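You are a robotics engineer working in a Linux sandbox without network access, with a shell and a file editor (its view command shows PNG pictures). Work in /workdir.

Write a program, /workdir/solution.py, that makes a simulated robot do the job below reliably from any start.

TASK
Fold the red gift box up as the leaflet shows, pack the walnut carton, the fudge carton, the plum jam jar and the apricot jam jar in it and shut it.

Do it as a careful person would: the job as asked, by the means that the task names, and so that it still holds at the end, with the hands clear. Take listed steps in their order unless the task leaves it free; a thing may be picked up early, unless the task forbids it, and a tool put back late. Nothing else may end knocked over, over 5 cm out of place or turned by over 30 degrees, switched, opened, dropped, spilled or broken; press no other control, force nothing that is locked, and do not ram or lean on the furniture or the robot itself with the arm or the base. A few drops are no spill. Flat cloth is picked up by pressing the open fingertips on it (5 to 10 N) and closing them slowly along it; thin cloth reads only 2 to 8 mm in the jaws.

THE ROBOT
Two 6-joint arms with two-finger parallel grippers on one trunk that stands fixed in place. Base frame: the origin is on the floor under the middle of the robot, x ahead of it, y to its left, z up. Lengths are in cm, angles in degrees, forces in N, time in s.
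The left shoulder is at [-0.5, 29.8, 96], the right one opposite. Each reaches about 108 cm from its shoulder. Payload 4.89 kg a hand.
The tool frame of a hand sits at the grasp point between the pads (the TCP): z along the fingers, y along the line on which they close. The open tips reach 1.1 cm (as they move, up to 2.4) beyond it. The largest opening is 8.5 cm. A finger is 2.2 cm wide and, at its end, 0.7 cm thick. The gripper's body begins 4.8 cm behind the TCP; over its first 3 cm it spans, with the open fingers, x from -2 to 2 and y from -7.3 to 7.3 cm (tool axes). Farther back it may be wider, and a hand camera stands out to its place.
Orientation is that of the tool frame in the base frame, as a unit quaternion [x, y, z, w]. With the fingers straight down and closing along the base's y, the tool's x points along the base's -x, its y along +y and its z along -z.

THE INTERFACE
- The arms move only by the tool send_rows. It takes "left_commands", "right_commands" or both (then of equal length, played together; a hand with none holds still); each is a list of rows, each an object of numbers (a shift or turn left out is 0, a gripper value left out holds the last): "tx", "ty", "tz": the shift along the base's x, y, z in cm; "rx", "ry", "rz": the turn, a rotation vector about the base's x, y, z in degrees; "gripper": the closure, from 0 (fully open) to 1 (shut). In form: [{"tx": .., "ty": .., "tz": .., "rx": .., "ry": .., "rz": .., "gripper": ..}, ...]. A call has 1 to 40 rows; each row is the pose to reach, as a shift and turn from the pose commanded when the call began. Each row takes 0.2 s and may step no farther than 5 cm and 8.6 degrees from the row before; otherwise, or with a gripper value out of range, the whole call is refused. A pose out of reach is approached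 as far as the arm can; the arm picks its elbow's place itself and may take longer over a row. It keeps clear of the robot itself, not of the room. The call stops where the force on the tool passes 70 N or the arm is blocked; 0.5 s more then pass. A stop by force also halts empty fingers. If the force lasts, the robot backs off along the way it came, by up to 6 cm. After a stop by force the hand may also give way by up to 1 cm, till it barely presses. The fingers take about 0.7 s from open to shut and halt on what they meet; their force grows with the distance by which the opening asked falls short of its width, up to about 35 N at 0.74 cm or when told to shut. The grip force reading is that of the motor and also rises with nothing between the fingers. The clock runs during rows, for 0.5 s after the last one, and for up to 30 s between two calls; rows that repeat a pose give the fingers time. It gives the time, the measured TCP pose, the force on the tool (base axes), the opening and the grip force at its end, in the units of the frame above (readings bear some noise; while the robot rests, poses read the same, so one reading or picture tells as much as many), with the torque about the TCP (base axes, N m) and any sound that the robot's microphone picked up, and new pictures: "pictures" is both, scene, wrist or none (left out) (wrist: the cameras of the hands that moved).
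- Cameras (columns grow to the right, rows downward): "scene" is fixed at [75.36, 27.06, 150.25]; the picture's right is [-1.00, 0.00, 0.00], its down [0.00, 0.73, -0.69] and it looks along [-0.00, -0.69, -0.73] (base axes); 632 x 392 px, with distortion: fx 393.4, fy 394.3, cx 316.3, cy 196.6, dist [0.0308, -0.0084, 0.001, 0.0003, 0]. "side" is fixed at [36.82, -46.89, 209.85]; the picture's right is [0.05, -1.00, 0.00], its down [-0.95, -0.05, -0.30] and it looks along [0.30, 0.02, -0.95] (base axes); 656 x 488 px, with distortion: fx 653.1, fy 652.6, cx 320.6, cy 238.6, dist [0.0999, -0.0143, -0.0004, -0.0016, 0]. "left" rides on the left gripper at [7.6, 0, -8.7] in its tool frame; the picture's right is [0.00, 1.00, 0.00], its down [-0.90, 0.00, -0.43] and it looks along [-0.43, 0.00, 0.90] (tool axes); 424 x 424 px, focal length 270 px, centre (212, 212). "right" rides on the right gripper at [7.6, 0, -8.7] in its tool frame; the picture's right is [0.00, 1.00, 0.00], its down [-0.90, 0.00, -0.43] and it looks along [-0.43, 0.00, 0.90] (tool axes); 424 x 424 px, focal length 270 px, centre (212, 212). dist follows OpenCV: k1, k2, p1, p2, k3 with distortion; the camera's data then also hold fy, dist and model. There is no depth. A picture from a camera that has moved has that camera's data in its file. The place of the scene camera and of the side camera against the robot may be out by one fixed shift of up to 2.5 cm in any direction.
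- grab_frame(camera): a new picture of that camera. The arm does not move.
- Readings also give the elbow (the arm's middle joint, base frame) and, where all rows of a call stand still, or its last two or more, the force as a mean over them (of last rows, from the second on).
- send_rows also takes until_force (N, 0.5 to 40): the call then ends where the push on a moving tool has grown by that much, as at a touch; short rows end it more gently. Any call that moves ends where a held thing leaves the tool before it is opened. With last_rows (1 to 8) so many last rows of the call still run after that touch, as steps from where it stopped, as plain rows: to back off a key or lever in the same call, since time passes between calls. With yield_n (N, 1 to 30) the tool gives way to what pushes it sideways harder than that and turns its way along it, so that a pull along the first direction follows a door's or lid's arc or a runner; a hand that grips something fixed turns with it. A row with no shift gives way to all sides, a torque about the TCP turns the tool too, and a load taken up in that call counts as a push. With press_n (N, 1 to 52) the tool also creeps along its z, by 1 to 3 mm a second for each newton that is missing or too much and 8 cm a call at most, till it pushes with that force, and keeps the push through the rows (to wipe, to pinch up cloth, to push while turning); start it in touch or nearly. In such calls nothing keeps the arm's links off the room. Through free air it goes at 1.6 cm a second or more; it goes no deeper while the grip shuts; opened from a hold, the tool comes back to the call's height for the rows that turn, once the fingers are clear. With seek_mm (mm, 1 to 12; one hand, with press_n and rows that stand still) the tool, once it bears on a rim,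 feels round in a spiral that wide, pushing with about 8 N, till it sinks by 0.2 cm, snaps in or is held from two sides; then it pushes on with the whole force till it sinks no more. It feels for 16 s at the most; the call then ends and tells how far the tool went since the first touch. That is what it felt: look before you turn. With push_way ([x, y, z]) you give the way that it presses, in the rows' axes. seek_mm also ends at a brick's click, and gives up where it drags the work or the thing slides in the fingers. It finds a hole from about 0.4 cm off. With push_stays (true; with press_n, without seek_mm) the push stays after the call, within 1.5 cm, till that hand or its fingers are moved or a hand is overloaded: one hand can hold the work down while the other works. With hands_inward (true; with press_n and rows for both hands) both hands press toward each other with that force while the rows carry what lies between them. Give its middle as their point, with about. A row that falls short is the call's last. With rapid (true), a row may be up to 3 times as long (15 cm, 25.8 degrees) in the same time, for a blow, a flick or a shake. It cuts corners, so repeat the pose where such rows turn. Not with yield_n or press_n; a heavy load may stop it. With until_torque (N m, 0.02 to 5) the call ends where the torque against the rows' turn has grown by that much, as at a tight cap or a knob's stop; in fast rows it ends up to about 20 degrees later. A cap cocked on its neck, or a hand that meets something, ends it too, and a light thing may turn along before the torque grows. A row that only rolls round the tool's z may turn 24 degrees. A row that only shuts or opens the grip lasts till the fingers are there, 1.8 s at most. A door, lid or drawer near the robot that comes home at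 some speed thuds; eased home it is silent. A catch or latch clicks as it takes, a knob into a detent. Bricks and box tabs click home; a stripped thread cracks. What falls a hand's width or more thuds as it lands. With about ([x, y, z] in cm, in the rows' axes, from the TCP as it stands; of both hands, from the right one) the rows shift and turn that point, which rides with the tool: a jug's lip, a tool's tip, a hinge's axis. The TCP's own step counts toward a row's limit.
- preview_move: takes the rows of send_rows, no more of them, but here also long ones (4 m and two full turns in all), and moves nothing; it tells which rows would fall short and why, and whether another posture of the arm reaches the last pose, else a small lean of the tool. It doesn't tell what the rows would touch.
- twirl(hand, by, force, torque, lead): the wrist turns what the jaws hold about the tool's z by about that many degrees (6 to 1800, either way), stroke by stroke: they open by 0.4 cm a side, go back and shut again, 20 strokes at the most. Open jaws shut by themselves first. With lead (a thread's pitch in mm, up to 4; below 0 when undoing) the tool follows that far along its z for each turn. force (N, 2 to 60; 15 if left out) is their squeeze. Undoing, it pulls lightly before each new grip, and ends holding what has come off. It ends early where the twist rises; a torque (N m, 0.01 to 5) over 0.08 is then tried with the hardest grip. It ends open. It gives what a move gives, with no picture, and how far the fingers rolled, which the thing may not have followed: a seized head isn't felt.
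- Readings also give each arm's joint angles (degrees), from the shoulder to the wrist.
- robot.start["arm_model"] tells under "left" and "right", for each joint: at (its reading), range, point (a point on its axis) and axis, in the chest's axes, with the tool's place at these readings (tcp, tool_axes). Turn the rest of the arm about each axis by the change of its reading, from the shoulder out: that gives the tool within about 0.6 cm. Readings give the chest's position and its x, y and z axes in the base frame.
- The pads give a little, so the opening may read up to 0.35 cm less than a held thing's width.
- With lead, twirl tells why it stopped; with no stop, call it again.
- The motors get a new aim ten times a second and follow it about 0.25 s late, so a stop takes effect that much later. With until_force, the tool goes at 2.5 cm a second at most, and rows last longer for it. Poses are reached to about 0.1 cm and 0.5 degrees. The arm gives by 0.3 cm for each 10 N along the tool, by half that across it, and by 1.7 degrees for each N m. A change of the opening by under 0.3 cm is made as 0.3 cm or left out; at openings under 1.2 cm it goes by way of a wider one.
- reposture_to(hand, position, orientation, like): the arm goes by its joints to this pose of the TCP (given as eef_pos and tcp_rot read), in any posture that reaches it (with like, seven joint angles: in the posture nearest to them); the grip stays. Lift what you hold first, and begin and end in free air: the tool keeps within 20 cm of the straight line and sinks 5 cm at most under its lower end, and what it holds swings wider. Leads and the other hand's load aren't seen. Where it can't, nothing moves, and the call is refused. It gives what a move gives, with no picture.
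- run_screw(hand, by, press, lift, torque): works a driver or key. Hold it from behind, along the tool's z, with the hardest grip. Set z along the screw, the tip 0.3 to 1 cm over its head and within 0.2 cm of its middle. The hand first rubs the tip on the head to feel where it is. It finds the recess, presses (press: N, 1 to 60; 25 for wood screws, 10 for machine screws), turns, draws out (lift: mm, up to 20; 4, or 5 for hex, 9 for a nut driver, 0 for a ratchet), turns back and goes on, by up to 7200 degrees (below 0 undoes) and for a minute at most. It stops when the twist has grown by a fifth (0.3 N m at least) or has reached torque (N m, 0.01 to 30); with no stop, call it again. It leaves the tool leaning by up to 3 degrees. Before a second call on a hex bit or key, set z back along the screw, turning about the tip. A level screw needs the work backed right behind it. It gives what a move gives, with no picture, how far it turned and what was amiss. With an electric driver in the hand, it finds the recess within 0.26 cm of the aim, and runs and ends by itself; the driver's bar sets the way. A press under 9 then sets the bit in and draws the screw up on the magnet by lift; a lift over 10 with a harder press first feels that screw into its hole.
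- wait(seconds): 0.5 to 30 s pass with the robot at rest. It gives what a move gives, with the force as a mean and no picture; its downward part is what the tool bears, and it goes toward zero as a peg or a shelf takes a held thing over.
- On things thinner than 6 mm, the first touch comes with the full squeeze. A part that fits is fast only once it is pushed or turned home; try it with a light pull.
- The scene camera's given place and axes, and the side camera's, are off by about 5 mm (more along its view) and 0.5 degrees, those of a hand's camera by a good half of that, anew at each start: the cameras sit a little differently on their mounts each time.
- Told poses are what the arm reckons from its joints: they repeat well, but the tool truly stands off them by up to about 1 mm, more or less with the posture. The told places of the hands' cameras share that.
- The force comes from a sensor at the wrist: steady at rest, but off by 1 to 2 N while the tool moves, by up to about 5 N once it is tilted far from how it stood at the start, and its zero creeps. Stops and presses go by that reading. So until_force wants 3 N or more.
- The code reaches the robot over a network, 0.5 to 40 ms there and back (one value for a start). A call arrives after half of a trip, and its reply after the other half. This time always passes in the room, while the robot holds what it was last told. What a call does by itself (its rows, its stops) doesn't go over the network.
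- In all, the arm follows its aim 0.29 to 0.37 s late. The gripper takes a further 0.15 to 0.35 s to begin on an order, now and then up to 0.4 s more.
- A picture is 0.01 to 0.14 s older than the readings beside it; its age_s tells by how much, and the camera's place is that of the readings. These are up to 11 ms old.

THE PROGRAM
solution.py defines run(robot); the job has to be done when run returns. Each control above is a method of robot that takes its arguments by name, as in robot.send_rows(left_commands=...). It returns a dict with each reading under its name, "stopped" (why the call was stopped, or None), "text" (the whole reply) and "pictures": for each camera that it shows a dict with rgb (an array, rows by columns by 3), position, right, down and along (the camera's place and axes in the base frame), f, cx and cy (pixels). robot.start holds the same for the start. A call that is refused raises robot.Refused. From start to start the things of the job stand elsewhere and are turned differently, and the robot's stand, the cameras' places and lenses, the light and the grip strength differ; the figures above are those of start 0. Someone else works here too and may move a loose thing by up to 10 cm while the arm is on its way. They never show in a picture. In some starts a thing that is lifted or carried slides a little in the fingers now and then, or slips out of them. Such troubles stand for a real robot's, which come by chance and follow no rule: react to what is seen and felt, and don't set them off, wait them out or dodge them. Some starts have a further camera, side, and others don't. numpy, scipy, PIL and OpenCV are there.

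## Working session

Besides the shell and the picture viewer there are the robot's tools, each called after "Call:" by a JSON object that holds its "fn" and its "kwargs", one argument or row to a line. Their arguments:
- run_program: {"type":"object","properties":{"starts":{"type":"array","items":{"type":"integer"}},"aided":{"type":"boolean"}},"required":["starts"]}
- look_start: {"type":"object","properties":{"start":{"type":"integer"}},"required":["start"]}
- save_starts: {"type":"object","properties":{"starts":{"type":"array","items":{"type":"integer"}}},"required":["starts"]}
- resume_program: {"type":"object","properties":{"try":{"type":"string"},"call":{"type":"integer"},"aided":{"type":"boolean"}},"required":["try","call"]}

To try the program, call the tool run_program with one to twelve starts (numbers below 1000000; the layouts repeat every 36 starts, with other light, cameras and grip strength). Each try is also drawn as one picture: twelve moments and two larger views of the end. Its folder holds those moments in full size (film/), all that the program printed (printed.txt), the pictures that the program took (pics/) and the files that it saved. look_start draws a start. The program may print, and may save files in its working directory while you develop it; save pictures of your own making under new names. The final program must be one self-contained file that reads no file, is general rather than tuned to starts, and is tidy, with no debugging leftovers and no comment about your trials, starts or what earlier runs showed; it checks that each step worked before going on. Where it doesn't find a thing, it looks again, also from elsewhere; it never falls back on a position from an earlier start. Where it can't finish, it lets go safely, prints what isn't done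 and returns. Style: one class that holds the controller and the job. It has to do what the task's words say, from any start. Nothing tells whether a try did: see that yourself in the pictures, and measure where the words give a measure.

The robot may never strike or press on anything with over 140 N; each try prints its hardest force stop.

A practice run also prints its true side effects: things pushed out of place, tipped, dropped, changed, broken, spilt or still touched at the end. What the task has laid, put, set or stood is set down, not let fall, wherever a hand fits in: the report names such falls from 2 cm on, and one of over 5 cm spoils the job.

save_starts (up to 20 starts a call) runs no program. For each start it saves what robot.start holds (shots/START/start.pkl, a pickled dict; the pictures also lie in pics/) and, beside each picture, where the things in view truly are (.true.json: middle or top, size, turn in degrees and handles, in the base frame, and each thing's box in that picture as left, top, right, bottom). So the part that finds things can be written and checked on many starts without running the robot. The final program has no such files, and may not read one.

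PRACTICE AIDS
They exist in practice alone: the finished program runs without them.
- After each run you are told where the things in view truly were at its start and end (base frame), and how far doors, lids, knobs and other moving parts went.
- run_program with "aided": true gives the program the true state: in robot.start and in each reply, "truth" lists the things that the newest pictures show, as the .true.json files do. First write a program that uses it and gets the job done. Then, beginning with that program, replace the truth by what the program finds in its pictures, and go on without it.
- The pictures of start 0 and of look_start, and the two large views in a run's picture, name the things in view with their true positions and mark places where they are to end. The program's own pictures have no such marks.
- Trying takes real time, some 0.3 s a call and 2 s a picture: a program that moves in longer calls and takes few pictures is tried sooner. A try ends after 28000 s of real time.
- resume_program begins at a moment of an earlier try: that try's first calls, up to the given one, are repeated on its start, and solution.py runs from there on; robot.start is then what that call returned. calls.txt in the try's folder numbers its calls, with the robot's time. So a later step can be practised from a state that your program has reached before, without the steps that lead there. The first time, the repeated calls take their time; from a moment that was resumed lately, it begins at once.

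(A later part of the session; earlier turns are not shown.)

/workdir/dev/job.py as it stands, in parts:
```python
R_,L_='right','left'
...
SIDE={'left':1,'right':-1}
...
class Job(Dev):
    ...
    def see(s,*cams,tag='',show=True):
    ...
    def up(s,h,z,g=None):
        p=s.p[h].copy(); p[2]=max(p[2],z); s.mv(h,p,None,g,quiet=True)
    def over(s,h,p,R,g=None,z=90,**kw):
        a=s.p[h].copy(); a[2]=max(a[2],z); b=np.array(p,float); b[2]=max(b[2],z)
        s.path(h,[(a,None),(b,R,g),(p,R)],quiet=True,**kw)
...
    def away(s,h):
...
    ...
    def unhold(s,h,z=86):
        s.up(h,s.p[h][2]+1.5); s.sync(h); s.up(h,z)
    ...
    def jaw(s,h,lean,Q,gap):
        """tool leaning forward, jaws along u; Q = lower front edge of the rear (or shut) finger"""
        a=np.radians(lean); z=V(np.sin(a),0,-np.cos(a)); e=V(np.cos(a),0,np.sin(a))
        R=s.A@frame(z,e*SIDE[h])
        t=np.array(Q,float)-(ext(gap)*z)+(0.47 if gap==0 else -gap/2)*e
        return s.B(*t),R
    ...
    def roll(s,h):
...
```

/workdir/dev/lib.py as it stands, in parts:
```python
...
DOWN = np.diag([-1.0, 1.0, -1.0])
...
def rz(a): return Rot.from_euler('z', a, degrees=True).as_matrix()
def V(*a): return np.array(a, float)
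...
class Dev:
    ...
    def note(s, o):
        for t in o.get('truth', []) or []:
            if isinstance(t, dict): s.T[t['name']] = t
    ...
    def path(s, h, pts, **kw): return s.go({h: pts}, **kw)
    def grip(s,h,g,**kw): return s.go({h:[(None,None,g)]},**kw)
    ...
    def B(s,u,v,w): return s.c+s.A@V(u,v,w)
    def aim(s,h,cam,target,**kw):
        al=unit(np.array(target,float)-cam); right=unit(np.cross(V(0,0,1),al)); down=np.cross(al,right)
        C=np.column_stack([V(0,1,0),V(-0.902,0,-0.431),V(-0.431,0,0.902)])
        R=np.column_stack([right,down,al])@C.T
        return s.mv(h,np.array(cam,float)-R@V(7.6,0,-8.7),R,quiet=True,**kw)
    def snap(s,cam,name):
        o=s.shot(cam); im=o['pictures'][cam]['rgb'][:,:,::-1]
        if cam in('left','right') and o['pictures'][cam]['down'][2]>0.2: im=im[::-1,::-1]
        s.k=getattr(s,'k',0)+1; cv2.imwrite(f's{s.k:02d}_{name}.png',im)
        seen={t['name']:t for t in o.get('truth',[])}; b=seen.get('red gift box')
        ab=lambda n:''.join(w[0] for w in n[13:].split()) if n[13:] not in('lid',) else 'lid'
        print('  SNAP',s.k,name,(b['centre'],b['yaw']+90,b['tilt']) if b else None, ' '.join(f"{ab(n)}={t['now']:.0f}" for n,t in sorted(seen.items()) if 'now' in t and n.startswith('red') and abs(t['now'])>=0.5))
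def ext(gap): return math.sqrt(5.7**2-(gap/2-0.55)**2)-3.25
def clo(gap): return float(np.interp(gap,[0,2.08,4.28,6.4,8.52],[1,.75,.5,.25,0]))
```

```bash
cd /workdir; cat dev/lib.py; cat dev/job.py; cat dev/e14.py; cat tools/mk.sh tools/sn.sh
```

```text
import math, time, json, pickle
import numpy as np
import cv2
from scipy.spatial.transform import Rotation as Rot
np.set_printoptions(suppress=True, precision=2, linewidth=200)
DOWN = np.diag([-1.0, 1.0, -1.0])
def rx(a): return Rot.from_euler('x', a, degrees=True).as_matrix()
def ry(a): return Rot.from_euler('y', a, degrees=True).as_matrix()
def rz(a): return Rot.from_euler('z', a, degrees=True).as_matrix()
def V(*a): return np.array(a, float)
def unit(v): v=np.array(v,float); return v/np.linalg.norm(v)
def frame(z, y):
    z=unit(z); y=np.array(y,float); y=unit(y-z*(y@z)); return np.column_stack([np.cross(y,z),y,z])

class Dev:
    def __init__(s, robot):
        s.r = robot; s.last = robot.start; s.p = {}; s.R = {}; s.g = {}; s.n=0; s.T={}
        for h in ('left', 'right'):
            s.sync(h); s.g[h] = None
        s.note(robot.start)
    def note(s, o):
        for t in o.get('truth', []) or []:
            if isinstance(t, dict): s.T[t['name']] = t
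    def sync(s, h):
        s.p[h] = np.array(s.last[h + '_eef_pos'], float)
        s.R[h] = Rot.from_quat(s.last[h + '_tcp_rot']).as_matrix()
    def pos(s,h): return np.array(s.last[h + '_eef_pos'], float)
    def rot(s,h): return Rot.from_quat(s.last[h + '_tcp_rot']).as_matrix()
    def F(s,h): return np.array(s.last[h + '_contact_force'], float)
    def expand(s, ways, step, turn):
        """ways: {hand: [(p,R,g),...]} of equal length"""
        out = {h: [] for h in ways}
        cur = {h: (s.p[h], s.R[h]) for h in ways}
        N = len(next(iter(ways.values())))
        for k in range(N):
            n = 1; seg = {}
            for h in ways:
                w = ways[h][k]
                p = cur[h][0] if w[0] is None else np.array(w[0], float)
                R = cur[h][1] if w[1] is None else w[1]
                g = w[2] if len(w) > 2 else None
                rv = Rot.from_matrix(R @ cur[h][1].T).as_rotvec()
                n = max(n, math.ceil(np.linalg.norm(p - cur[h][0]) / step - 1e-6), math.ceil(np.degrees(np.linalg.norm(rv)) / turn - 1e-6))
                seg[h] = (p, R, g, rv)
            for h in ways:
                p, R, g, rv = seg[h]
                for i in range(1, n + 1):
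                    out[h].append((cur[h][0] + (p - cur[h][0]) * i / n, Rot.from_rotvec(rv * i / n).as_matrix() @ cur[h][1], g))
                cur[h] = (p, R)
        return out
    def rows(s,h,poses):
        rows=[]
        for p, R, g in poses:
            d = p - s.p[h]; rv = Rot.from_matrix(R @ s.R[h].T).as_rotvec(degrees=True)
            row = dict(tx=float(d[0]), ty=float(d[1]), tz=float(d[2]), rx=float(rv[0]), ry=float(rv[1]), rz=float(rv[2]))
            if g is not None: row['gripper'] = float(g)
            rows.append(row)
        return rows
    def go(s, ways, step=4.0, turn=8.0, pictures=None, quiet=False, **kw):
        ex = s.expand(ways, step, turn)
        N = len(next(iter(ex.values())))
        a=0
        while a<N:
            args = dict(kw)
            for h in ex: args[h + '_commands'] = s.rows(h, ex[h][a:a+36])
            o = s.r.send_rows(**args); s.last = o; s.n+=1; s.note(o)
            for h in ex:
                p, R, g = ex[h][min(a + 35, N - 1)]
                s.p[h], s.R[h] = p, R
            if o['stopped'] or any(k in kw for k in ('press_n','yield_n')):
                for h in ex: s.sync(h)
            if o['stopped'] and 'left the tool' in o['stopped']:
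                import re; k=int(re.search(r'row (\d+)',o['stopped']).group(1)); print('  (',o['stopped'][:200],')'); a+=k-1 if k>1 else (0 if getattr(s,'lastk',None)!=s.n-1 else 1); s.lastk=s.n; continue
            a+=36
            if not quiet or o['stopped']:
                print(f"#{s.n} t={o['time']:.1f}", *[f"{h[0]}: p={s.pos(h)} err={s.pos(h)-s.p[h]} F={s.F(h)} gap={o[h+'_finger_gap']}" for h in ex], ('STOP:'+o['stopped'][:75]) if o['stopped'] else '', s.extra(o))
            if o['stopped']: break
        return o
    def extra(s,o):
        return ' | '.join(l for l in o['text'].split('\n') if not l.startswith(('time','left_','right_','chest','left joints','right joints','stopped')))[:300]
    def mv(s, h, p=None, R=None, g=None, **kw): return s.go({h: [(p, R, g)]}, **kw)
    def path(s, h, pts, **kw): return s.go({h: pts}, **kw)
    def grip(s,h,g,**kw): return s.go({h:[(None,None,g)]},**kw)
    def shot(s, cam):
        o = s.r.grab_frame(camera=cam); s.n+=1; s.note(o); return o
    def angles(s):
        return {n[13:]: t['now'] for n, t in s.T.items() if 'now' in t}
    def look(s, *cams, tag=''):
        seen={}
        for c in cams or ('side',):
            o=s.shot(c)
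            for t in o.get('truth',[]): seen[t['name']]=t
        b=seen.get('red gift box')
        ab=lambda n:''.join(w[0] for w in n[13:].split()) if n[13:] not in('lid',) else 'lid'
        print('  LOOK',tag,(b['centre'],b['yaw']+90,b['tilt']) if b else None, ' '.join(f"{ab(n)}={t['now']:.0f}" for n,t in sorted(seen.items()) if 'now' in t and n.startswith('red') and abs(t['now'])>=0.5))
    def box(s):
        b=s.T['red gift box']; a=b['yaw']+90
        if 'red gift box left inner wall' in s.T and 0: pass
        s.c=V(b['centre'][0],b['centre'][1],74.0); s.A=rz(a); s.yaw=a
    def B(s,u,v,w): return s.c+s.A@V(u,v,w)
    def aim(s,h,cam,target,**kw):
        al=unit(np.array(target,float)-cam); right=unit(np.cross(V(0,0,1),al)); down=np.cross(al,right)
        C=np.column_stack([V(0,1,0),V(-0.902,0,-0.431),V(-0.431,0,0.902)])
        R=np.column_stack([right,down,al])@C.T
        return s.mv(h,np.array(cam,float)-R@V(7.6,0,-8.7),R,quiet=True,**kw)
    def snap(s,cam,name):
        o=s.shot(cam); im=o['pictures'][cam]['rgb'][:,:,::-1]
        if cam in('left','right') and o['pictures'][cam]['down'][2]>0.2: im=im[::-1,::-1]
        s.k=getattr(s,'k',0)+1; cv2.imwrite(f's{s.k:02d}_{name}.png',im)
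        seen={t['name']:t for t in o.get('truth',[])}; b=seen.get('red gift box')
        ab=lambda n:''.join(w[0] for w in n[13:].split()) if n[13:] not in('lid',) else 'lid'
        print('  SNAP',s.k,name,(b['centre'],b['yaw']+90,b['tilt']) if b else None, ' '.join(f"{ab(n)}={t['now']:.0f}" for n,t in sorted(seen.items()) if 'now' in t and n.startswith('red') and abs(t['now'])>=0.5))
def ext(gap): return math.sqrt(5.7**2-(gap/2-0.55)**2)-3.25
def clo(gap): return float(np.interp(gap,[0,2.08,4.28,6.4,8.52],[1,.75,.5,.25,0]))
R_,L_='right','left'
Z=V(0,0,1); TOP=74.0; TIP=2.42; TH=0.135
SIDE={'left':1,'right':-1}
def rot(axis,deg): return Rot.from_rotvec(unit(axis)*np.radians(deg)).as_matrix()
# name: (parent, hinge point (u,v), outward direction)
HINGE={'fw':(None,(-6.15,0),(-1,0)),'bw':(None,(6.15,0),(1,0)),'lid':('bw',(12.7,0),(1,0)),'tf':('lid',(24.7,0),(1,0))}
for _n,_s in (('l',1),('r',-1)):
    HINGE.update({_n+'fe':('fw',(0,9.5*_s),(0,_s)),_n+'be':('bw',(0,9.5*_s),(0,_s)),_n+'ow':(None,(0,9.8*_s),(0,_s)),
      _n+'wt':(_n+'ow',(0,16.43*_s),(0,_s)),_n+'iw':(_n+'wt',(0,17.12*_s),(0,_s)),_n+'lw':('lid',(0,8.7*_s),(0,_s))})
def panel(name,ang):
    if name is None: return np.eye(3),np.zeros(3)
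    par,pt,out=HINGE[name]; M,t=panel(par,ang)
    Q=rot(np.cross(V(*out,0),Z),ang.get(name,0)); h=V(*pt,TH)
    return M@Q, t+M@(h-Q@h)
AB=lambda n:''.join(w[0] for w in n[13:].split()) if n[13:]!='lid' else 'lid'
class Job(Dev):
    def __init__(s,robot):
        super().__init__(robot); s.ang={}
    def see(s,*cams,tag='',show=True):
        seen={}
        for c in cams or (('side',) if 'side' in s.r.start['pictures'] else ('scene',)):
            for t in s.shot(c).get('truth',[]): seen[t['name']]=t
        for n,t in seen.items():
            if n.startswith('red') and 'now' in t: s.ang[AB(n)]=t['now']
        b=seen.get('red gift box')
        if b: s.box()
        if show: print(' SEE',tag,f"#{s.n}",(b['centre'],b['yaw']+90,b['tilt']) if b else None,' '.join(f"{AB(n)}={t['now']:.0f}" for n,t in sorted(seen.items()) if 'now' in t and n.startswith('red') and abs(t['now'])>=1.5))
    def on(s,name,u,v,w=0.0,**ang):
        M,t=panel(name,{**s.ang,**ang}); return s.c+s.A@(M@V(u,v,TH+w)+t)
    def axes(s,name,**ang): return s.A@panel(name,{**s.ang,**ang})[0]
    def up(s,h,z,g=None):
        p=s.p[h].copy(); p[2]=max(p[2],z); s.mv(h,p,None,g,quiet=True)
    def over(s,h,p,R,g=None,z=90,**kw):
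        a=s.p[h].copy(); a[2]=max(a[2],z); b=np.array(p,float); b[2]=max(b[2],z)
        s.path(h,[(a,None),(b,R,g),(p,R)],quiet=True,**kw)
        if np.linalg.norm(s.pos(h)-p)>0.4: print('  SHORT',h,p,s.pos(h),s.last[h+'_joint angles'],s.extra(s.last)); s.sync(h)
    def away(s,h):
        sg=SIDE[h]; s.over(h,V(58,-20+sg*35,100),DOWN,z=95)
    def park(s,name,spot):
        t=s.T[name]; c=V(*t['centre'][:2],TOP); carton='carton' in name
        yaw=(t['yaw']+180)%180-90 if carton else 0
        tilt=np.interp(np.linalg.norm(c[:2]-V(6,-42)),[86,102],[0,35])
        R=rz(yaw)@ry(-tilt)@DOWN; p=c+Z*(2.9 if carton else 3.6)
        s.over(R_,p,R,0.1,z=84); s.grip(R_,1.0,quiet=True)
        q=V(*spot,p[2]+0.05); s.over(R_,q,rz(-yaw)@R,z=p[2]+5); s.grip(R_,0.2,quiet=True); s.up(R_,84)
    def hold(s,h,u,v,force=45,z=88,tilt=25,slim=False,g=0.5):
        sg=SIDE[h]; a=np.radians(tilt)
        if slim: R=s.A@rx(-tilt*sg)@DOWN; t=s.B(u,v,0.27)-TIP*R[:,2]+Z*0.47*np.sin(a); g=1.0
        else: R=s.A@rx(-tilt*sg)@rz(-90*sg)@DOWN; t=s.B(u,v,0.27)-2.24*R[:,2]+Z*1.1*np.sin(a)
        s.over(h,t+Z*0.4,R,g,z=z)
        s.path(h,[(None,None)]*7,press_n=force,push_way=[0,0,-1],push_stays=True,quiet=True)
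    def unhold(s,h,z=86):
        s.up(h,s.p[h][2]+1.5); s.sync(h); s.up(h,z)
    def flick(s,h,u,v,out,r,end,wait=0,force=14,z=85):
        out=s.A@V(*out,0); R=frame(-Z,np.cross(-Z,out)); e=s.B(u,v,0)
        s.over(h,e+out*1.7+Z*TIP,R,1.0,z=z)
        s.path(h,[(None,None)]*8,press_n=force,push_way=[float(x) for x in -out],quiet=True)
        p0=s.p[h].copy(); print('  flick edge',round((s.pos(h)-e)@out-1.1,2),s.F(h))
        def arc(a,c): q=r-c; return p0-out*(r-q*np.cos(np.radians(a)))+Z*q*np.sin(np.radians(a))
        pts=[arc(4,.06),arc(10,.15),arc(17,.25),arc(24,.3),arc(30,.3),arc(30,.3),arc(30,-.8),arc(12,-.8),arc(0,-.8)+Z*.1,arc(1,-.8),arc(1,.1),arc(1,.1),arc(8,.2),arc(16,.25),arc(24,.3),arc(32,.3)]
        if end<=60: pts+=[arc(end,.3)]
        else:
            q=r-1.2; a=np.radians(end); last=p0-out*(r-q*np.cos(a))+Z*q*np.sin(a)
            pts+=[pts[-1]+(last-pts[-1])*k/4 for k in (1,2,3,4)]
        s.path(h,[(p,None) for p in pts],quiet=True)
        if wait: s.r.wait(seconds=wait)
        s.see(tag='flick end'); s.path(h,[(s.p[h]+out*(1.5 if end<=60 else 4.5),None)],quiet=True); s.up(h,z); s.sync(h)
    def front_ear(s,h):
        sg=SIDE[h]; R=s.A@rz(-45*sg)@DOWN
        P=lambda u,v: s.B(u,v*sg,3.6+TIP)
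        s.over(h,P(-12.5,13.5),R,1.0,z=86)
        s.path(h,[(P(-7,13.5),R),(P(-4.5,12.5),R),(P(-3.5,11),R),(P(-3.5,10.1),R)],step=1.5,quiet=True)
        s.r.wait(seconds=6); s.see(tag='ear end')
        s.path(h,[(P(-3.5,14),R)],quiet=True); s.up(h,86)
    def square_up(s,c):
        h=R_
        def pinch(a,v=-3.0):
            M=s.axes('fw',fw=a); R=frame(M@V(1,0,0),-M@V(0,0,1))
            return s.on('fw',-10.0,v,fw=a)-TIP*R[:,2],R
        p,R=pinch(60)
        s.over(h,p-R[:,2]*4,R,0.5,z=86); s.mv(h,p,quiet=True); s.grip(h,1.0,quiet=True)
        s.path(h,[pinch(x) for x in (70,80,90)],quiet=True)
        s.c=V(*c,TOP); s.A=np.eye(3); p,R=pinch(90)
        s.mv(h,p,R,step=1.5,turn=3,quiet=True)
        s.path(h,[pinch(x) for x in (97,105)],quiet=True); s.r.wait(seconds=7)
        s.path(h,[pinch(x) for x in (90,80,70,60)],quiet=True); s.grip(h,0.6,quiet=True); s.mv(h,s.p[h]-s.R[h][:,2]*4,quiet=True); s.up(h,86)
    def back_wall(s):
        h=R_
        def pinch(a,e,lean):
            M=s.axes('rbe',bw=a,rbe=e); n=M[:,2]
            z=rot(n,lean)@M[:,1]; R=frame(z,n)
            return s.on('rbe',9.6,-13.0,bw=a,rbe=e)-1.4*R[:,2],R
        p,R=pinch(0,62,35)
        s.over(h,p-R[:,2]*4,R,0.55,z=86); s.mv(h,p,quiet=True); s.grip(h,1.0,quiet=True)
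        s.path(h,[pinch(a,62+a*.3,35+a*.4) for a in (0,10,20,30,40,50,60,70,80,90,98,104)]); s.r.wait(seconds=7); s.see('side','scene',tag='back held')
        s.path(h,[pinch(a,e,35+104*.4) for a,e in ((90,85),(75,75),(60,62))],quiet=True)
        s.grip(h,0.6,quiet=True); s.mv(h,s.p[h]-s.R[h][:,2]*4,quiet=True); s.up(h,86)
    def jaw(s,h,lean,Q,gap):
        """tool leaning forward, jaws along u; Q = lower front edge of the rear (or shut) finger"""
        a=np.radians(lean); z=V(np.sin(a),0,-np.cos(a)); e=V(np.cos(a),0,np.sin(a))
        R=s.A@frame(z,e*SIDE[h])
        t=np.array(Q,float)-(ext(gap)*z)+(0.47 if gap==0 else -gap/2)*e
        return s.B(*t),R
    def drag(s,h,a0,a1,gap,leans,r=6.55,v=([0,1],[10.7,10.7])):
        pts=[]
        for a in np.linspace(a0,a1,max(2,int((a1-a0)/8))):
            pts.append(s.jaw(h,np.interp(a,*leans),V(6.15+r*np.cos(np.radians(a)),np.interp(a,*v)*SIDE[h],TH+r*np.sin(np.radians(a))),gap))
        s.over(h,*pts[0],clo(gap),z=86)
        return s.path(h,pts[1:])
    def side_pose(s,h,elev,tip,gap):
        """tool in the v-w plane pointing inward and down; tip=(outward distance,height) of the jaws' middle"""
        sg=SIDE[h]; R=s.A@rx(-sg*(90-elev))@DOWN
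        return s.B(0,sg*tip[0],tip[1])-ext(gap)*R[:,2],R,clo(gap)
    def raise_side(s,h):
        D=lambda a:V(np.cos(np.radians(a)),np.sin(np.radians(a)))
        def cage(al,gap,extra=22,d=3.0):
            tip=V(9.8,TH)+6.63*D(al)+0.69*D(al+5)+d*D(al+extra)
            return s.side_pose(h,al+extra,tip,gap)
        low=lambda x,w: s.side_pose(h,45,V(x,w)+2.15*D(135),4.3)
        s.over(h,*low(24.0,0.55),z=86)
        s.path(h,[low(22.0,0.55),low(21.2,1.5),cage(23,4.3),cage(23,1.3),cage(23,1.3),cage(23,1.3)],step=1.5,quiet=True); s.see(tag='caged')
        def lead(a):
            tip=V(9.8,TH)+6.63*D(a)+0.69*D(a+7)+3*D(a+24)+0.6*D(a+100)
            return s.side_pose(h,np.interp(a,[23,100],[45,100]),tip,1.3)
        s.path(h,[lead(a) for a in (30,40,50,60,70,80,90,99)]); s.r.wait(seconds=9); s.see('side','scene',tag='outer held')
        s.path(h,[lead(a) for a in (85,72,60)]+[lead(60)[:2]+(clo(3),)],quiet=True)
        s.mv(h,s.p[h]-s.R[h][:,2]*5,quiet=True); s.up(h,92)
    def front_pinch(s,a,v):
        M=s.axes('fw',fw=a); R=frame(M@V(1,0,0),-M@V(0,0,1))
        return s.on('fw',-10.0,v,fw=a)-TIP*R[:,2],R
    def erect(s,gap=7.0,end=115):
        p,R=s.front_pinch(57,-5.5)
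        s.over(R_,p-R[:,2]*4,R,0.5,z=92); s.mv(R_,p,quiet=True); s.grip(R_,1.0,quiet=True)
        s.path(R_,[s.front_pinch(x,-5.5) for x in (65,73,81,88)]); s.see('side','scene',tag='front up')
        s.drag(L_,45,end,gap,([60,110],[0,0]),v=([65,105],[10.8,9.5])); s.see('side','scene',tag='dragged')
        s.path(L_,[(None,None)]*7,press_n=20,push_way=[0,0,-1],push_stays=True); s.see('side','scene',tag='pressed')
        s.grip(R_,0.7,quiet=True); s.up(R_,92); s.see('side','scene',tag='released')
    def tuck(s,h):
        sg=SIDE[h]; P=lambda v: s.jaw(h,0,V(1.3,v*sg,3.8),3.5)
        s.over(h,*P(14.0),clo(3.5),z=92); s.path(h,[P(10.2),P(10.2),P(10.2)],step=1,quiet=True); s.see('side','scene',tag='tucked')
        s.path(h,[P(11.2)],quiet=True); s.up(h,92); s.see('side','scene',tag='after tuck')
    def book(s,h,al,be,ga,d=4.0):
        D=lambda a:V(np.cos(np.radians(a)),np.sin(np.radians(a)))
        de=al+be+ga; H1=V(9.8,TH)
        U=H1+6.63*D(al)+0.69*D(al+be)+d*D(de)+TH*D(de-90); W=H1+5.2*D(al)+TH*D(al-90)
        e=np.degrees(np.arctan2(*(U-W)[::-1]))%360-90; gap=np.linalg.norm(U-W)
        if e<25: e=25; gap=5.3
        if e>90: e=90; gap=(W-U)[0]
        return s.side_pose(h,e,U-gap/2*D(e+90),gap)
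    def roll(s,h):
        B=lambda *a: s.book(h,*a)
        p,R,g=B(30,3,18); s.over(h,p+s.A@V(0,SIDE[h]*4,0),R,g,z=92)
        for st in ([(30,3,18,4),(50,5,20,4.5),(65,15,28,5.2),(72,22,34,5.5),(78,30,40,5.6)],[(84,35,48,5.6),(88,40,55,5.6)],[(90,47,61,5.6),(91,54,68,5.6)],[(91,61,75,5.6),(91,68,82,5.5)],[(91,74,90,5.3)],[(91,78,96,5.0)]):
            s.path(h,[B(*a) for a in st],step=1,turn=5); s.see('side',tag=str(st[-1]))
        p,R,g=s.side_pose(h,90,(9.45,2.2),0.97)
        s.path(h,[(p,R,g),(p,R,1.0),(p,R,1.0),(p,R,1.0)]); s.see('side',tag='squeezed'); s.snap(L_,'l'); s.snap(R_,'r')
        s.grip(h,0.75); s.up(h,92); s.see('side','scene',tag='rolled')
def run(robot):
    d=Job(robot); d.see('side','scene',show=False)
    d.roll(R_)
#!/bin/bash
cd /workdir; cat dev/lib.py dev/job.py "$@" > solution.py; python3 -m py_compile solution.py
#!/bin/bash
# montage of the snaps of the newest (or given) run
cd /workdir; r=${3:-$(ls -d runs/* | tail -1)}; python3 tools/mont.py view/a.png ${1:-4} ${2:-424} $(find $r -name 's[0-9][0-9]_*.png' | sort)
```

```bash
cd /workdir
tail -15 runs/024_start0/calls.txt; cat runs/024_start0/printed.txt; ls runs/024_start0 runs/024_start0/film; ls start0/pics
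```

```text
181 352.3 s send_rows
182 353.2 s send_rows
183 353.3 s grab_frame
184 355.0 s send_rows
185 355.1 s grab_frame
186 356.7 s send_rows
187 356.8 s grab_frame
188 358.7 s send_rows
189 358.7 s grab_frame
190 358.8 s grab_frame
191 358.8 s grab_frame
192 360.1 s send_rows
193 361.6 s send_rows
194 361.7 s grab_frame
195 361.7 s grab_frame
#4 t=345.7 r: p=[ 68.4  -33.35  82.98] err=[ 0.07 -0.1   0.11] F=[1.9 0.1 1.9] gap=7.0  
 SEE (78, 30, 40, 5.6) #5 ([68.5, -23.4, 74.1], -1.0, 0) lbe=87 lfe=86 liw=16 low=42 rbe=90 rfe=90 riw=35 row=90 rwt=13
#6 t=347.9 r: p=[ 68.46 -30.99  82.12] err=[ 0.09 -0.01  0.15] F=[ 0.3 -0.4  2.1] gap=6.44  
 SEE (88, 40, 55, 5.6) #7 ([68.5, -23.4, 74.1], -1.0, 0) lbe=88 lfe=86 liw=16 low=42 rbe=90 rfe=90 riw=42 row=90 rwt=48
  ( stopped in row 5 (right hand): the held thing left the tool; the commanded pose is now the measured one )
#9 t=350.9 r: p=[ 68.42 -30.63  80.43] err=[ 0.04 -0.13  0.2 ] F=[ 0.3 -2.8  3.6] gap=5.56  
 SEE (91, 54, 68, 5.6) #10 ([68.5, -23.4, 74.1], -1.0, 0) lbe=88 lfe=86 liw=16 low=42 rbe=90 rfe=90 riw=41 row=90 rwt=77
  ( stopped in row 3 (right hand): the held thing left the tool; the commanded pose is now the measured one )
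#12 t=353.2 r: p=[ 68.35 -31.42  78.65] err=[-0.01  0.03  0.07] F=[0.9 0.4 1.9] gap=3.6  
 SEE (91, 68, 82, 5.5) #13 ([68.5, -23.2, 74.1], -1.0, 0) lbe=90 lfe=88 liw=16 low=43 rbe=90 rfe=90 riw=49 row=90 rwt=99
#14 t=355.0 r: p=[ 68.34 -31.93  78.34] err=[-0.01 -0.05  0.07] F=[ 0.7 -2.   1.8] gap=2.6  
 SEE (91, 74, 90, 5.3) #15 ([68.5, -23.2, 74.1], -1.0, 0) lbe=90 lfe=88 liw=16 low=43 rbe=90 rfe=90 riw=62 row=90 rwt=98
#16 t=356.7 r: p=[ 68.32 -32.35  78.53] err=[-0.02 -0.01  0.16] F=[-2.1 -0.4  4.4] gap=1.92  
 SEE (91, 78, 96, 5.0) #17 ([68.5, -23.3, 74.1], -1.0, 0) lbe=90 lfe=88 liw=16 low=43 rbe=90 rfe=90 riw=87 row=89 rwt=81
#18 t=358.7 r: p=[ 68.36 -32.77  78.6 ] err=[ 0.02 -0.02 -0.05] F=[-1.2 -2.  -0.5] gap=0.92  
 SEE squeezed #19 ([68.5, -23.3, 74.2], -1.0, 0) lbe=90 lfe=88 liw=16 low=43 rbe=90 rfe=90 riw=109 row=90 rwt=71
  SNAP 1 l ([68.5, -23.3, 74.2], -1.0, 0) lbe=90 lfe=88 liw=16 low=43 lwt=1 rbe=90 rfe=90 riw=109 row=90 rwt=71
  SNAP 2 r ([68.5, -23.3, 74.2], -1.0, 0) lbe=90 lfe=88 liw=16 low=43 lwt=1 rbe=90 rfe=90 riw=109 row=90 rwt=71
#22 t=360.1 r: p=[ 68.33 -32.76  78.65] err=[-0.01 -0.01  0.  ] F=[-0.3  0.3 -0.3] gap=2.12  
 SEE rolled #25 ([68.5, -23.3, 74.1], -1.0, 0) bw=90 fw=91 lbe=90 lfe=88 liw=16 llw=-2 low=43 rwt=75
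runs/024_start0:
calls.txt
film
film.png
pics
printed.txt
s01_l.png
s02_r.png
solution.py

runs/024_start0/film:
00_316s.png
01_316s.png
02_333s.png
03_333s.png
04_336s.png
05_336s.png
06_355s.png
07_355s.png
08_362s.png
09_362s.png
10_362s.png
11_362s.png
000_left.json
000_left.png
000_right.json
000_right.png
000_scene.json
000_scene.png
000_side.json
000_side.png
```

View /workdir/runs/024_start0/film.png

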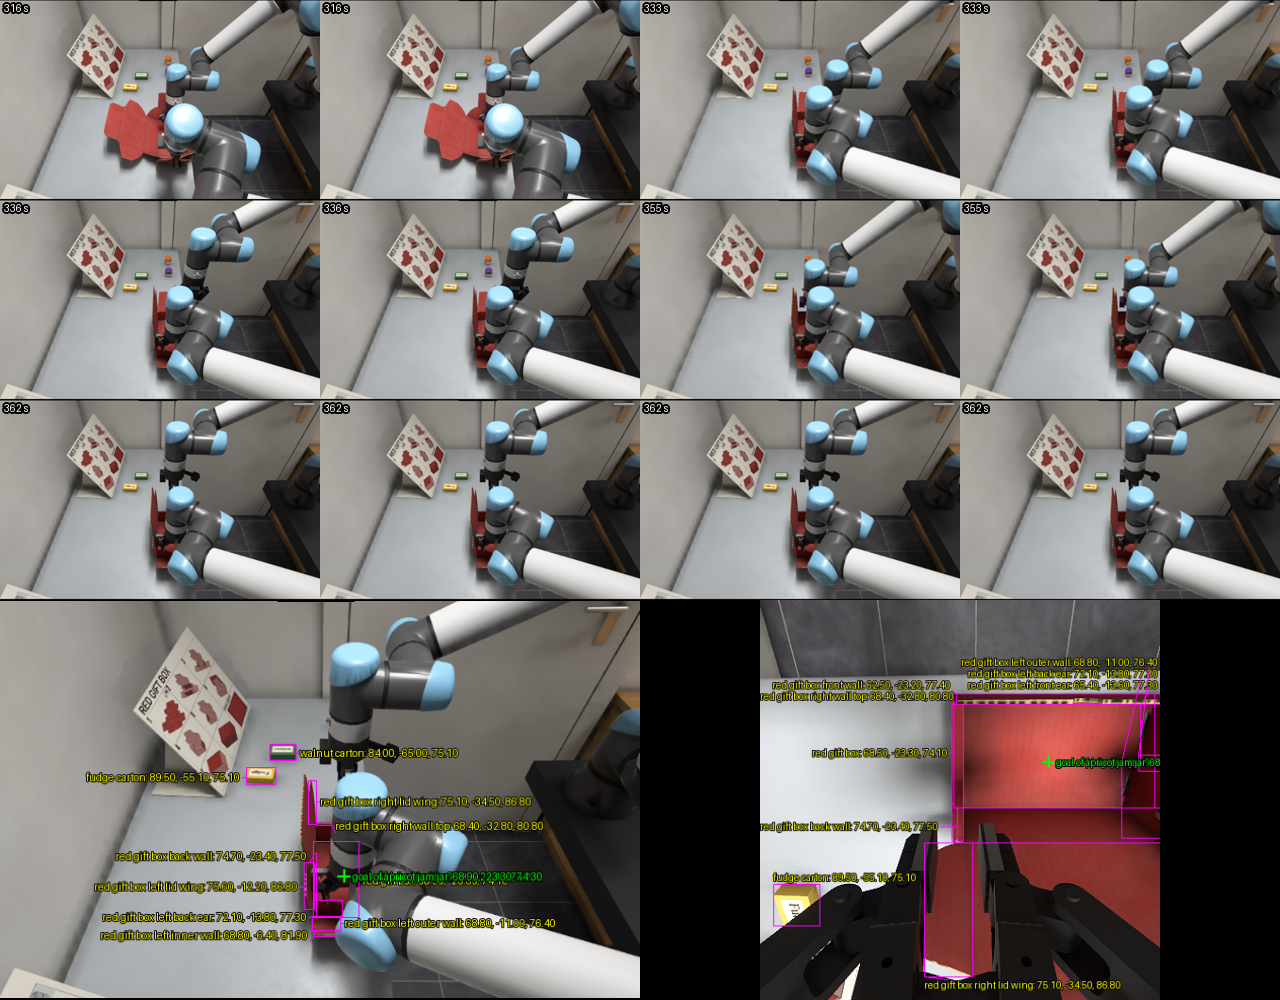

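View /workdir/start0/pics/000_side.png

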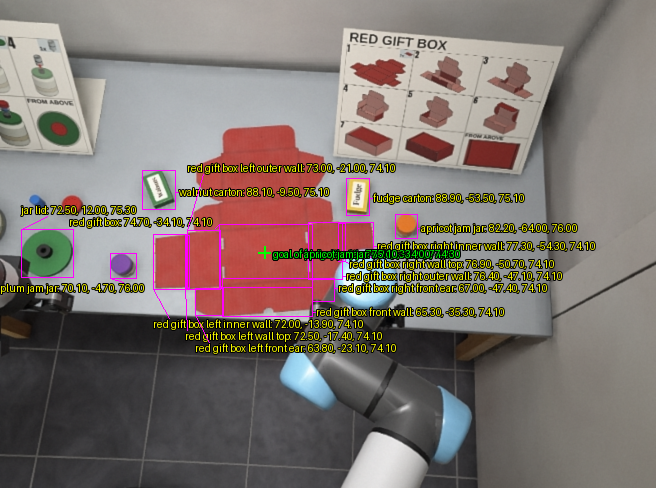

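```bash
cd /workdir; cat > dev/e15.py <<'E'
def run(robot):
    d=Job(robot); d.see('side','scene',show=False)
    d.unhold(L_,92); d.see('side','scene',tag='L released')
    d.roll(L_)
    d.grip(R_,0.75); d.up(R_,92); d.away(L_); d.see('side','scene',tag='both')
    d.aim(R_,V(52,-40,104),d.B(0,0,5)); d.snap(R_,'r')
E
tools/mk.sh dev/e15.py
```

```text
(no output)
```

Call:
{"fn": "resume_program", "kwargs": {
  "try": "024_start0",
  "call": 188,
  "aided": true
}}

```text
start 0: the program ran to its end; ended at 394 s after 36 calls; force stops 0; side effects: none; picture: runs/025_start0/film.png
truly, at the start (base frame, cm): red gift box middle [74.7, -34.1, 74.1], turned -83.0 degrees; walnut carton middle [88.1, -9.5, 75.1], turned -63.0 degrees; red gift box inside top [75.1, -34.0, 74.3], turned -83.0 degrees; fudge carton middle [88.9, -53.5, 75.1], turned -94.0 degrees; plum jam jar middle [70.1, -4.7, 76.0], turned -65.0 degrees; apricot jam jar middle [82.2, -64.0, 76.0], turned -72.0 degrees; jar lid middle [72.5, 12.0, 75.3], turned 0.0 degrees; red gift box right front ear middle [67.0, -47.4, 74.1], turned to -0.0 degrees (shut 90.0, open 0.0); red gift box left inner wall middle [72.0, -13.9, 74.1], turned to 0.0 degrees (shut 90.0, open 0.0); red gift box left wall top middle [72.5, -17.4, 74.1], turned to 0.0 degrees (shut 90.0, open 0.0); red gift box left front ear middle [63.8, -23.1, 74.1], turned to -0.0 degrees (shut 90.0, open 0.0); red gift box front wall middle [65.3, -35.3, 74.1], turned to 0.0 degrees (shut 90.0, open 0.0); red gift box right wall top middle [76.9, -50.7, 74.1], turned to 0.0 degrees (shut 90.0, open 0.0); red gift box right outer wall middle [76.4, -47.1, 74.1], turned to 0.0 degrees (shut 90.0, open 0.0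); red gift box right inner wall middle [77.3, -54.3, 74.1], turned to 0.0 degrees (shut 90.0, open 0.0); red gift box left outer wall middle [73.0, -21.0, 74.1], turned to 0.0 degrees (shut 90.0, open 0.0)
truly, at the end (base frame, cm): red gift box middle [68.6, -23.3, 74.1], turned -91.0 degrees; walnut carton middle [84.0, -65.0, 75.1], turned -90.0 degrees; red gift box inside top [69.0, -23.3, 74.3], turned -91.0 degrees; fudge carton middle [89.5, -55.1, 75.1], turned -94.0 degrees; plum jam jar middle [68.0, -67.0, 76.0], turned -65.0 degrees; apricot jam jar middle [68.0, -79.0, 76.0], turned -72.0 degrees; red gift box right wall top middle [68.4, -32.8, 80.9], turned to 69.4 degrees (shut 90.0, open 0.0); red gift box right lid wing middle [76.2, -34.6, 86.7], turned to 0.1 degrees (shut 90.0, open 0.0); red gift box tuck flap middle [77.6, -23.4, 95.5], turned to -0.0 degrees (shut 90.0, open 0.0); red gift box right front ear middle [64.6, -32.7, 77.6], turned to 89.6 degrees (shut 90.0, open 0.0); red gift box right inner wall middle [68.4, -32.4, 77.7], turned to 109.4 degrees (shut 90.0, open 0.0); red gift box right outer wall middle [68.4, -33.1, 77.5], turned to 89.9 degrees (shut 90.0, open 0.0); red gift box lid middle [76.4, -23.4, 86.6], turned to -0.9 degrees (shut 90.0, open 0.0); red gift box front wall middle [62.1, -23.1, 77.4], turned to 83.1 degrees (shut 90.0, open 0.0); red gift box right back ear middle [72.2, -32.8, 77.6], turned to 89.6 degrees (shut 90.0, open 0.0); red gift box back wall middle [75.2, -23.4, 77.4], turned to 83.1 degrees (shut 90.0, open 0.0)
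truly, parts that move: red gift box right front ear turns from 90 (shut) to 0 (open) degrees: -0 at the start, -0 to 90 on the way, 89.6 at the end; red gift box left inner wall turns from 90 (shut) to 0 (open) degrees: 0 at the start, 0 to 111.4 on the way, 60.3 at the end; red gift box left wall top turns from 90 (shut) to 0 (open) degrees: 0 at the start, 0 to 71.6 on the way, 39.9 at the end; red gift box left front ear turns from 90 (shut) to 0 (open) degrees: -0 at the start, -0 to 90 on the way, 89.4 at the end; red gift box front wall turns from 90 (shut) to 0 (open) degrees: 0 at the start, 0 to 89.2 on the way, 83.1 at the end; red gift box right wall top turns from 90 (shut) to 0 (open) degrees: 0 at the start, 0 to 99.1 on the way, 69.4 at the end; red gift box right outer wall turns from 90 (shut) to 0 (open) degrees: 0 at the start, 0 to 90.4 on the way, 89.9 at the end; red gift box right inner wall turns from 90 (shut) to 0 (open) degrees: 0 at the start, 0 to 109.6 on the way, 109.4 at the end
 the tool; the commanded pose is now the measured one )
 SEE L released #7 ([68.6, -23.2, 74.2], -1.0, 0) bw=83 fw=87 liw=16 rbe=90 rfe=90 riw=109 row=90 rwt=71
#9 t=371.5 l: p=[ 68.8  -13.3   82.95] err=[0.03 0.05 0.08] F=[0.3 3.5 0.8] gap=7.04  
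 SEE (78, 30, 40, 5.6) #10 ([68.6, -23.2, 74.1], -1.0, 0) lbe=90 lfe=90 liw=36 low=90 lwt=12 rbe=90 rfe=90 riw=109 row=90 rwt=71
#11 t=373.6 l: p=[ 68.79 -15.6   82.13] err=[0.06 0.02 0.16] F=[0.4 2.3 1.8] gap=6.36  
 SEE (88, 40, 55, 5.6) #12 ([68.6, -23.2, 74.2], -1.0, 0) lbe=90 lfe=90 liw=42 low=90 lwt=47 rbe=90 rfe=90 riw=109 row=90 rwt=71
#13 t=375.4 l: p=[ 68.8  -16.04  80.4 ] err=[0.08 0.06 0.17] F=[0.7 2.8 3.6] gap=5.52  
 SEE (91, 54, 68, 5.6) #14 ([68.6, -23.2, 74.2], -1.0, 0) lbe=90 lfe=90 liw=47 low=90 lwt=72 rbe=90 rfe=90 riw=110 row=90 rwt=71
  ( stopped in row 3 (left hand): the held thing left the tool; the commanded pose is now the measured one )
#16 t=378.4 l: p=[ 68.74 -15.11  78.68] err=[-0.    0.04  0.1 ] F=[0.5 3.7 3.5] gap=3.6  
 SEE (91, 68, 82, 5.5) #17 ([68.6, -23.3, 74.2], -1.0, 0) lbe=90 lfe=90 liw=77 low=90 lwt=72 rbe=90 rfe=90 riw=109 row=90 rwt=71
#18 t=380.0 l: p=[ 68.78 -14.57  78.38] err=[0.03 0.05 0.11] F=[0.5 4.4 2.4] gap=2.48  
 SEE (91, 74, 90, 5.3) #19 ([68.6, -23.3, 74.2], -1.0, 0) lbe=90 lfe=90 liw=91 low=90 lwt=71 rbe=90 rfe=90 riw=109 row=90 rwt=71
#20 t=381.6 l: p=[ 68.74 -14.12  78.4 ] err=[-0.02  0.04  0.03] F=[0.1 3.3 1.6] gap=1.56  
 SEE (91, 78, 96, 5.0) #21 ([68.6, -23.3, 74.2], -1.0, 0) lbe=90 lfe=90 liw=102 low=90 lwt=71 rbe=90 rfe=90 riw=109 row=90 rwt=71
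#22 t=383.6 l: p=[ 68.73 -13.79  78.56] err=[-0.03  0.06 -0.09] F=[ 0.6  3.4 -1.1] gap=0.92  
 SEE squeezed #23 ([68.6, -23.3, 74.3], -1.0, 0) lbe=90 lfe=90 liw=111 low=90 lwt=69 rbe=90 rfe=90 riw=109 row=90 rwt=71
  SNAP 1 l ([68.6, -23.3, 74.3], -1.0, 0) lbe=90 lfe=90 liw=111 low=90 lwt=69 rbe=90 rfe=90 riw=109 row=90 rwt=71
  SNAP 2 r ([68.6, -23.3, 74.3], -1.0, 0) lbe=90 lfe=90 liw=111 low=90 lwt=69 rfe=90 riw=109 row=90 rwt=71
#26 t=385.0 l: p=[ 68.74 -13.91  78.64] err=[-0.02 -0.06 -0.01] F=[ 0.2 -0.3 -0.2] gap=2.16  
 SEE rolled #29 ([68.6, -23.2, 74.2], -1.0, 0) bw=83 fw=83 liw=60 lwt=40 rbe=90 rfe=90 riw=110 row=90 rwt=70
#30 t=387.9 r: p=[ 68.4  -32.74  78.58] err=[ 0.06  0.03 -0.01] F=[-0.2  0.3  0.4] gap=2.12  
 SEE both #34 ([68.6, -23.3, 74.1], -1.0, 0) bw=83 fw=83 rbe=90 rfe=90 riw=109 row=90 rwt=69
  SNAP 3 r ([68.6, -23.3, 74.1], -1.0, 0) bw=83 fw=83 lid=-1 rbe=90 rfe=90 riw=109 row=90 rwt=69
```

```bash
cd /workdir; python3 - <<'E'
import re
s=open('dev/lib.py').read()
s=s.replace("o = s.r.send_rows(**args); s.last = o; s.n+=1; s.note(o)","o = s.r.send_rows(**args); s.last = o; s.n+=1; s.note(o)\n            if re.search('click|sound|thud|heard',o['text']): print('  SOUND',s.n,[l for l in o['text'].split('\\n') if re.search('click|sound|thud|heard',l)],[k for k in o if not k.startswith(('left','right','chest'))])")
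s=s.replace("import math, time, json, pickle","import math, time, json, pickle, re").replace("import re; k=","k=")
open('dev/lib.py','w').write(s)
s=open('dev/job.py').read()
s=s.replace("; s.snap(L_,'l'); s.snap(R_,'r')","")
s+='''    def seat(s,h,side,force=25):
        sg=SIDE[side]; R=s.A@rz(90*SIDE[h]*-1)@DOWN; R=s.jaw(h,0,V(0,0,0),5.5)[1]
        p=s.B(0,9.3*sg,7.2+ext(5.5)+0.3)
        s.over(h,p,R,clo(5.5),z=90)
        s.path(h,[(None,None)]*8,press_n=force,push_way=[0,0,-1],push_stays=True)
'''
open('dev/job.py','w').write(s)
E
cat > dev/e15.py <<'E'
def run(robot):
    d=Job(robot); d.see('side','scene',show=False)
    d.roll(R_)
    d.seat(R_,R_); d.see('side','scene',tag='seated')
    d.unhold(L_,92); d.see('side','scene',tag='L released')
    d.roll(L_)
    d.seat(L_,L_); d.see('side','scene',tag='seated')
    d.unhold(R_,92); d.unhold(L_,92); d.away(L_); d.see('side','scene',tag='both')
    d.aim(R_,V(52,-40,104),d.B(0,0,5)); d.snap(R_,'r')
E
tools/mk.sh dev/e15.py
```

```text
(no output)
```

Call:
{"fn": "resume_program", "kwargs": {
  "try": "023_start0",
  "call": 170,
  "aided": true
}}

```text
start 0: the program ran to its end; ended at 418 s after 68 calls; force stops 0; side effects: none; picture: runs/026_start0/film.png
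truly, at the start (base frame, cm): red gift box middle [74.7, -34.1, 74.1], turned -83.0 degrees; walnut carton middle [88.1, -9.5, 75.1], turned -63.0 degrees; red gift box inside top [75.1, -34.0, 74.3], turned -83.0 degrees; fudge carton middle [88.9, -53.5, 75.1], turned -94.0 degrees; plum jam jar middle [70.1, -4.7, 76.0], turned -65.0 degrees; apricot jam jar middle [82.2, -64.0, 76.0], turned -72.0 degrees; jar lid middle [72.5, 12.0, 75.3], turned 0.0 degrees; red gift box right front ear middle [67.0, -47.4, 74.1], turned to -0.0 degrees (shut 90.0, open 0.0); red gift box left inner wall middle [72.0, -13.9, 74.1], turned to 0.0 degrees (shut 90.0, open 0.0); red gift box left wall top middle [72.5, -17.4, 74.1], turned to 0.0 degrees (shut 90.0, open 0.0); red gift box left front ear middle [63.8, -23.1, 74.1], turned to -0.0 degrees (shut 90.0, open 0.0); red gift box front wall middle [65.3, -35.3, 74.1], turned to 0.0 degrees (shut 90.0, open 0.0); red gift box right wall top middle [76.9, -50.7, 74.1], turned to 0.0 degrees (shut 90.0, open 0.0); red gift box right outer wall middle [76.4, -47.1, 74.1], turned to 0.0 degrees (shut 90.0, open 0.0); red gift box right inner wall middle [77.3, -54.3, 74.1], turned to 0.0 degrees (shut 90.0, open 0.0); red gift box left outer wall middle [73.0, -21.0, 74.1], turned to 0.0 degrees (shut 90.0, open 0.0)
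truly, at the end (base frame, cm): red gift box middle [68.8, -23.1, 74.1], turned -91.0 degrees; walnut carton middle [84.0, -65.0, 75.1], turned -90.0 degrees; red gift box inside top [69.2, -23.1, 74.3], turned -91.0 degrees; fudge carton middle [89.5, -55.1, 75.1], turned -94.0 degrees; plum jam jar middle [68.0, -67.0, 76.0], turned -65.0 degrees; apricot jam jar middle [68.0, -79.0, 76.0], turned -72.0 degrees; red gift box right wall top middle [68.6, -32.6, 80.9], turned to 69.6 degrees (shut 90.0, open 0.0); red gift box right lid wing middle [76.4, -34.5, 86.7], turned to -0.3 degrees (shut 90.0, open 0.0); red gift box right front ear middle [64.8, -32.6, 77.6], turned to 89.5 degrees (shut 90.0, open 0.0); red gift box tuck flap middle [77.8, -23.3, 95.5], turned to -0.0 degrees (shut 90.0, open 0.0); red gift box right inner wall middle [68.6, -32.2, 77.7], turned to 107.7 degrees (shut 90.0, open 0.0); red gift box right outer wall middle [68.6, -33.0, 77.5], turned to 89.7 degrees (shut 90.0, open 0.0); red gift box lid middle [76.6, -23.3, 86.6], turned to -0.8 degrees (shut 90.0, open 0.0); red gift box front wall middle [62.3, -23.0, 77.4], turned to 83.0 degrees (shut 90.0, open 0.0); red gift box right back ear middle [72.4, -32.7, 77.6], turned to 89.5 degrees (shut 90.0, open 0.0); red gift box back wall middle [75.4, -23.3, 77.4], turned to 83.0 degrees (shut 90.0, open 0.0)
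truly, parts that move: red gift box right front ear turns from 90 (shut) to 0 (open) degrees: -0 at the start, -0 to 90 on the way, 89.5 at the end; red gift box left inner wall turns from 90 (shut) to 0 (open) degrees: 0 at the start, 0 to 111.2 on the way, 59.9 at the end; red gift box left wall top turns from 90 (shut) to 0 (open) degrees: 0 at the start, 0 to 72.2 on the way, 40.5 at the end; red gift box left front ear turns from 90 (shut) to 0 (open) degrees: -0 at the start, -0 to 90 on the way, 81.2 at the end; red gift box front wall turns from 90 (shut) to 0 (open) degrees: 0 at the start, 0 to 91.3 on the way, 83 at the end; red gift box right wall top turns from 90 (shut) to 0 (open) degrees: 0 at the start, 0 to 99.2 on the way, 69.6 at the end; red gift box right outer wall turns from 90 (shut) to 0 (open) degrees: 0 at the start, 0 to 90.4 on the way, 89.7 at the end; red gift box right inner wall turns from 90 (shut) to 0 (open) degrees: 0 at the start, 0 to 110.4 on the way, 107.7 at the end
07  0.01 -0.02] F=[0.8 3.5 0.9] gap=7.04  
 SEE (78, 30, 40, 5.6) #35 ([68.6, -23.1, 74.1], -1.0, 0) lbe=90 lfe=90 liw=36 low=90 lwt=13 rbe=90 rfe=90 riw=108 row=90 rwt=70
#36 t=384.4 l: p=[ 68.75 -15.52  81.92] err=[ 0.02  0.   -0.05] F=[0.2 2.4 2. ] gap=6.4  
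 SEE (88, 40, 55, 5.6) #37 ([68.6, -23.1, 74.1], -1.0, 0) lbe=90 lfe=90 liw=44 low=90 lwt=48 rbe=90 rfe=90 riw=108 row=90 rwt=70
  ( stopped in row 5 (left hand): the held thing left the tool; the commanded pose is now the measured one )
#39 t=387.9 l: p=[ 68.81 -15.95  80.3 ] err=[0.09 0.05 0.07] F=[1.5 4.1 2.8] gap=5.6  
 SEE (91, 54, 68, 5.6) #40 ([68.6, -23.1, 74.1], -1.0, 0) lbe=90 lfe=90 liw=48 low=90 lwt=71 rbe=90 rfe=90 riw=108 row=90 rwt=70
  ( stopped in row 3 (left hand): the held thing left the tool; the commanded pose is now the measured one )
#42 t=390.8 l: p=[ 68.78 -15.03  78.67] err=[0.04 0.02 0.09] F=[0.4 3.3 3.6] gap=3.64  
 SEE (91, 68, 82, 5.5) #43 ([68.6, -23.2, 74.1], -1.0, 0) lbe=90 lfe=90 liw=77 low=90 lwt=72 rbe=90 rfe=90 riw=108 row=90 rwt=70
#44 t=392.4 l: p=[ 68.75 -14.43  78.33] err=[-0.    0.09  0.06] F=[-1.7  3.4  2.6] gap=2.44  
 SEE (91, 74, 90, 5.3) #45 ([68.6, -23.2, 74.1], -1.0, 0) lbe=90 lfe=90 liw=91 low=90 lwt=71 rbe=90 rfe=90 riw=108 row=90 rwt=70
#46 t=394.1 l: p=[ 68.79 -13.99  78.29] err=[ 0.03  0.07 -0.08] F=[1.3 3.4 0.5] gap=1.52  
 SEE (91, 78, 96, 5.0) #47 ([68.6, -23.2, 74.1], -1.0, 0) lbe=90 lfe=90 liw=102 low=90 lwt=71 rbe=90 rfe=90 riw=108 row=90 rwt=70
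#48 t=396.0 l: p=[ 68.79 -13.72  78.62] err=[ 0.03  0.03 -0.03] F=[1.3 3.6 0.5] gap=0.92  
 SEE squeezed #49 ([68.6, -23.2, 74.2], -1.0, 1) lbe=90 lfe=90 liw=111 low=90 lwt=69 rbe=90 rfe=90 riw=108 row=90 rwt=70
#50 t=397.4 l: p=[ 68.79 -13.81  78.69] err=[ 0.03 -0.06  0.04] F=[-0.6 -0.5  1.1] gap=2.16  
 SEE rolled #53 ([68.7, -23.1, 74.2], -1.0, 0) bw=83 liw=60 rbe=90 rfe=90 riw=107 row=90 rwt=70
#55 t=404.9 l: p=[ 68.91 -14.07  83.18] err=[0. 0. 0.] F=[-2.7 -3.2 23.8] gap=5.68  
 SEE seated #57 ([68.7, -23.1, 74.1], -1.0, 0) lbe=86 lfe=86 liw=81 low=52 lwt=36 rbe=90 rfe=90 riw=107 row=90 rwt=70
  ( stopped in row 1 (right hand): the held thing left the tool; the commanded pose is now the measured one )
  ( stopped in row 1 (left hand): the held thing left the tool; the commanded pose is now the measured one )
 SEE both #66 ([68.8, -23.1, 74.1], -1.0, 0) bw=83 fw=83 rbe=90 rfe=90 riw=108 row=90 rwt=70
  SNAP 1 r ([68.8, -23.1, 74.1], -1.0, 0) bw=83 fw=83 lid=-1 rbe=90 rfe=90 riw=108 row=90 rwt=70
```

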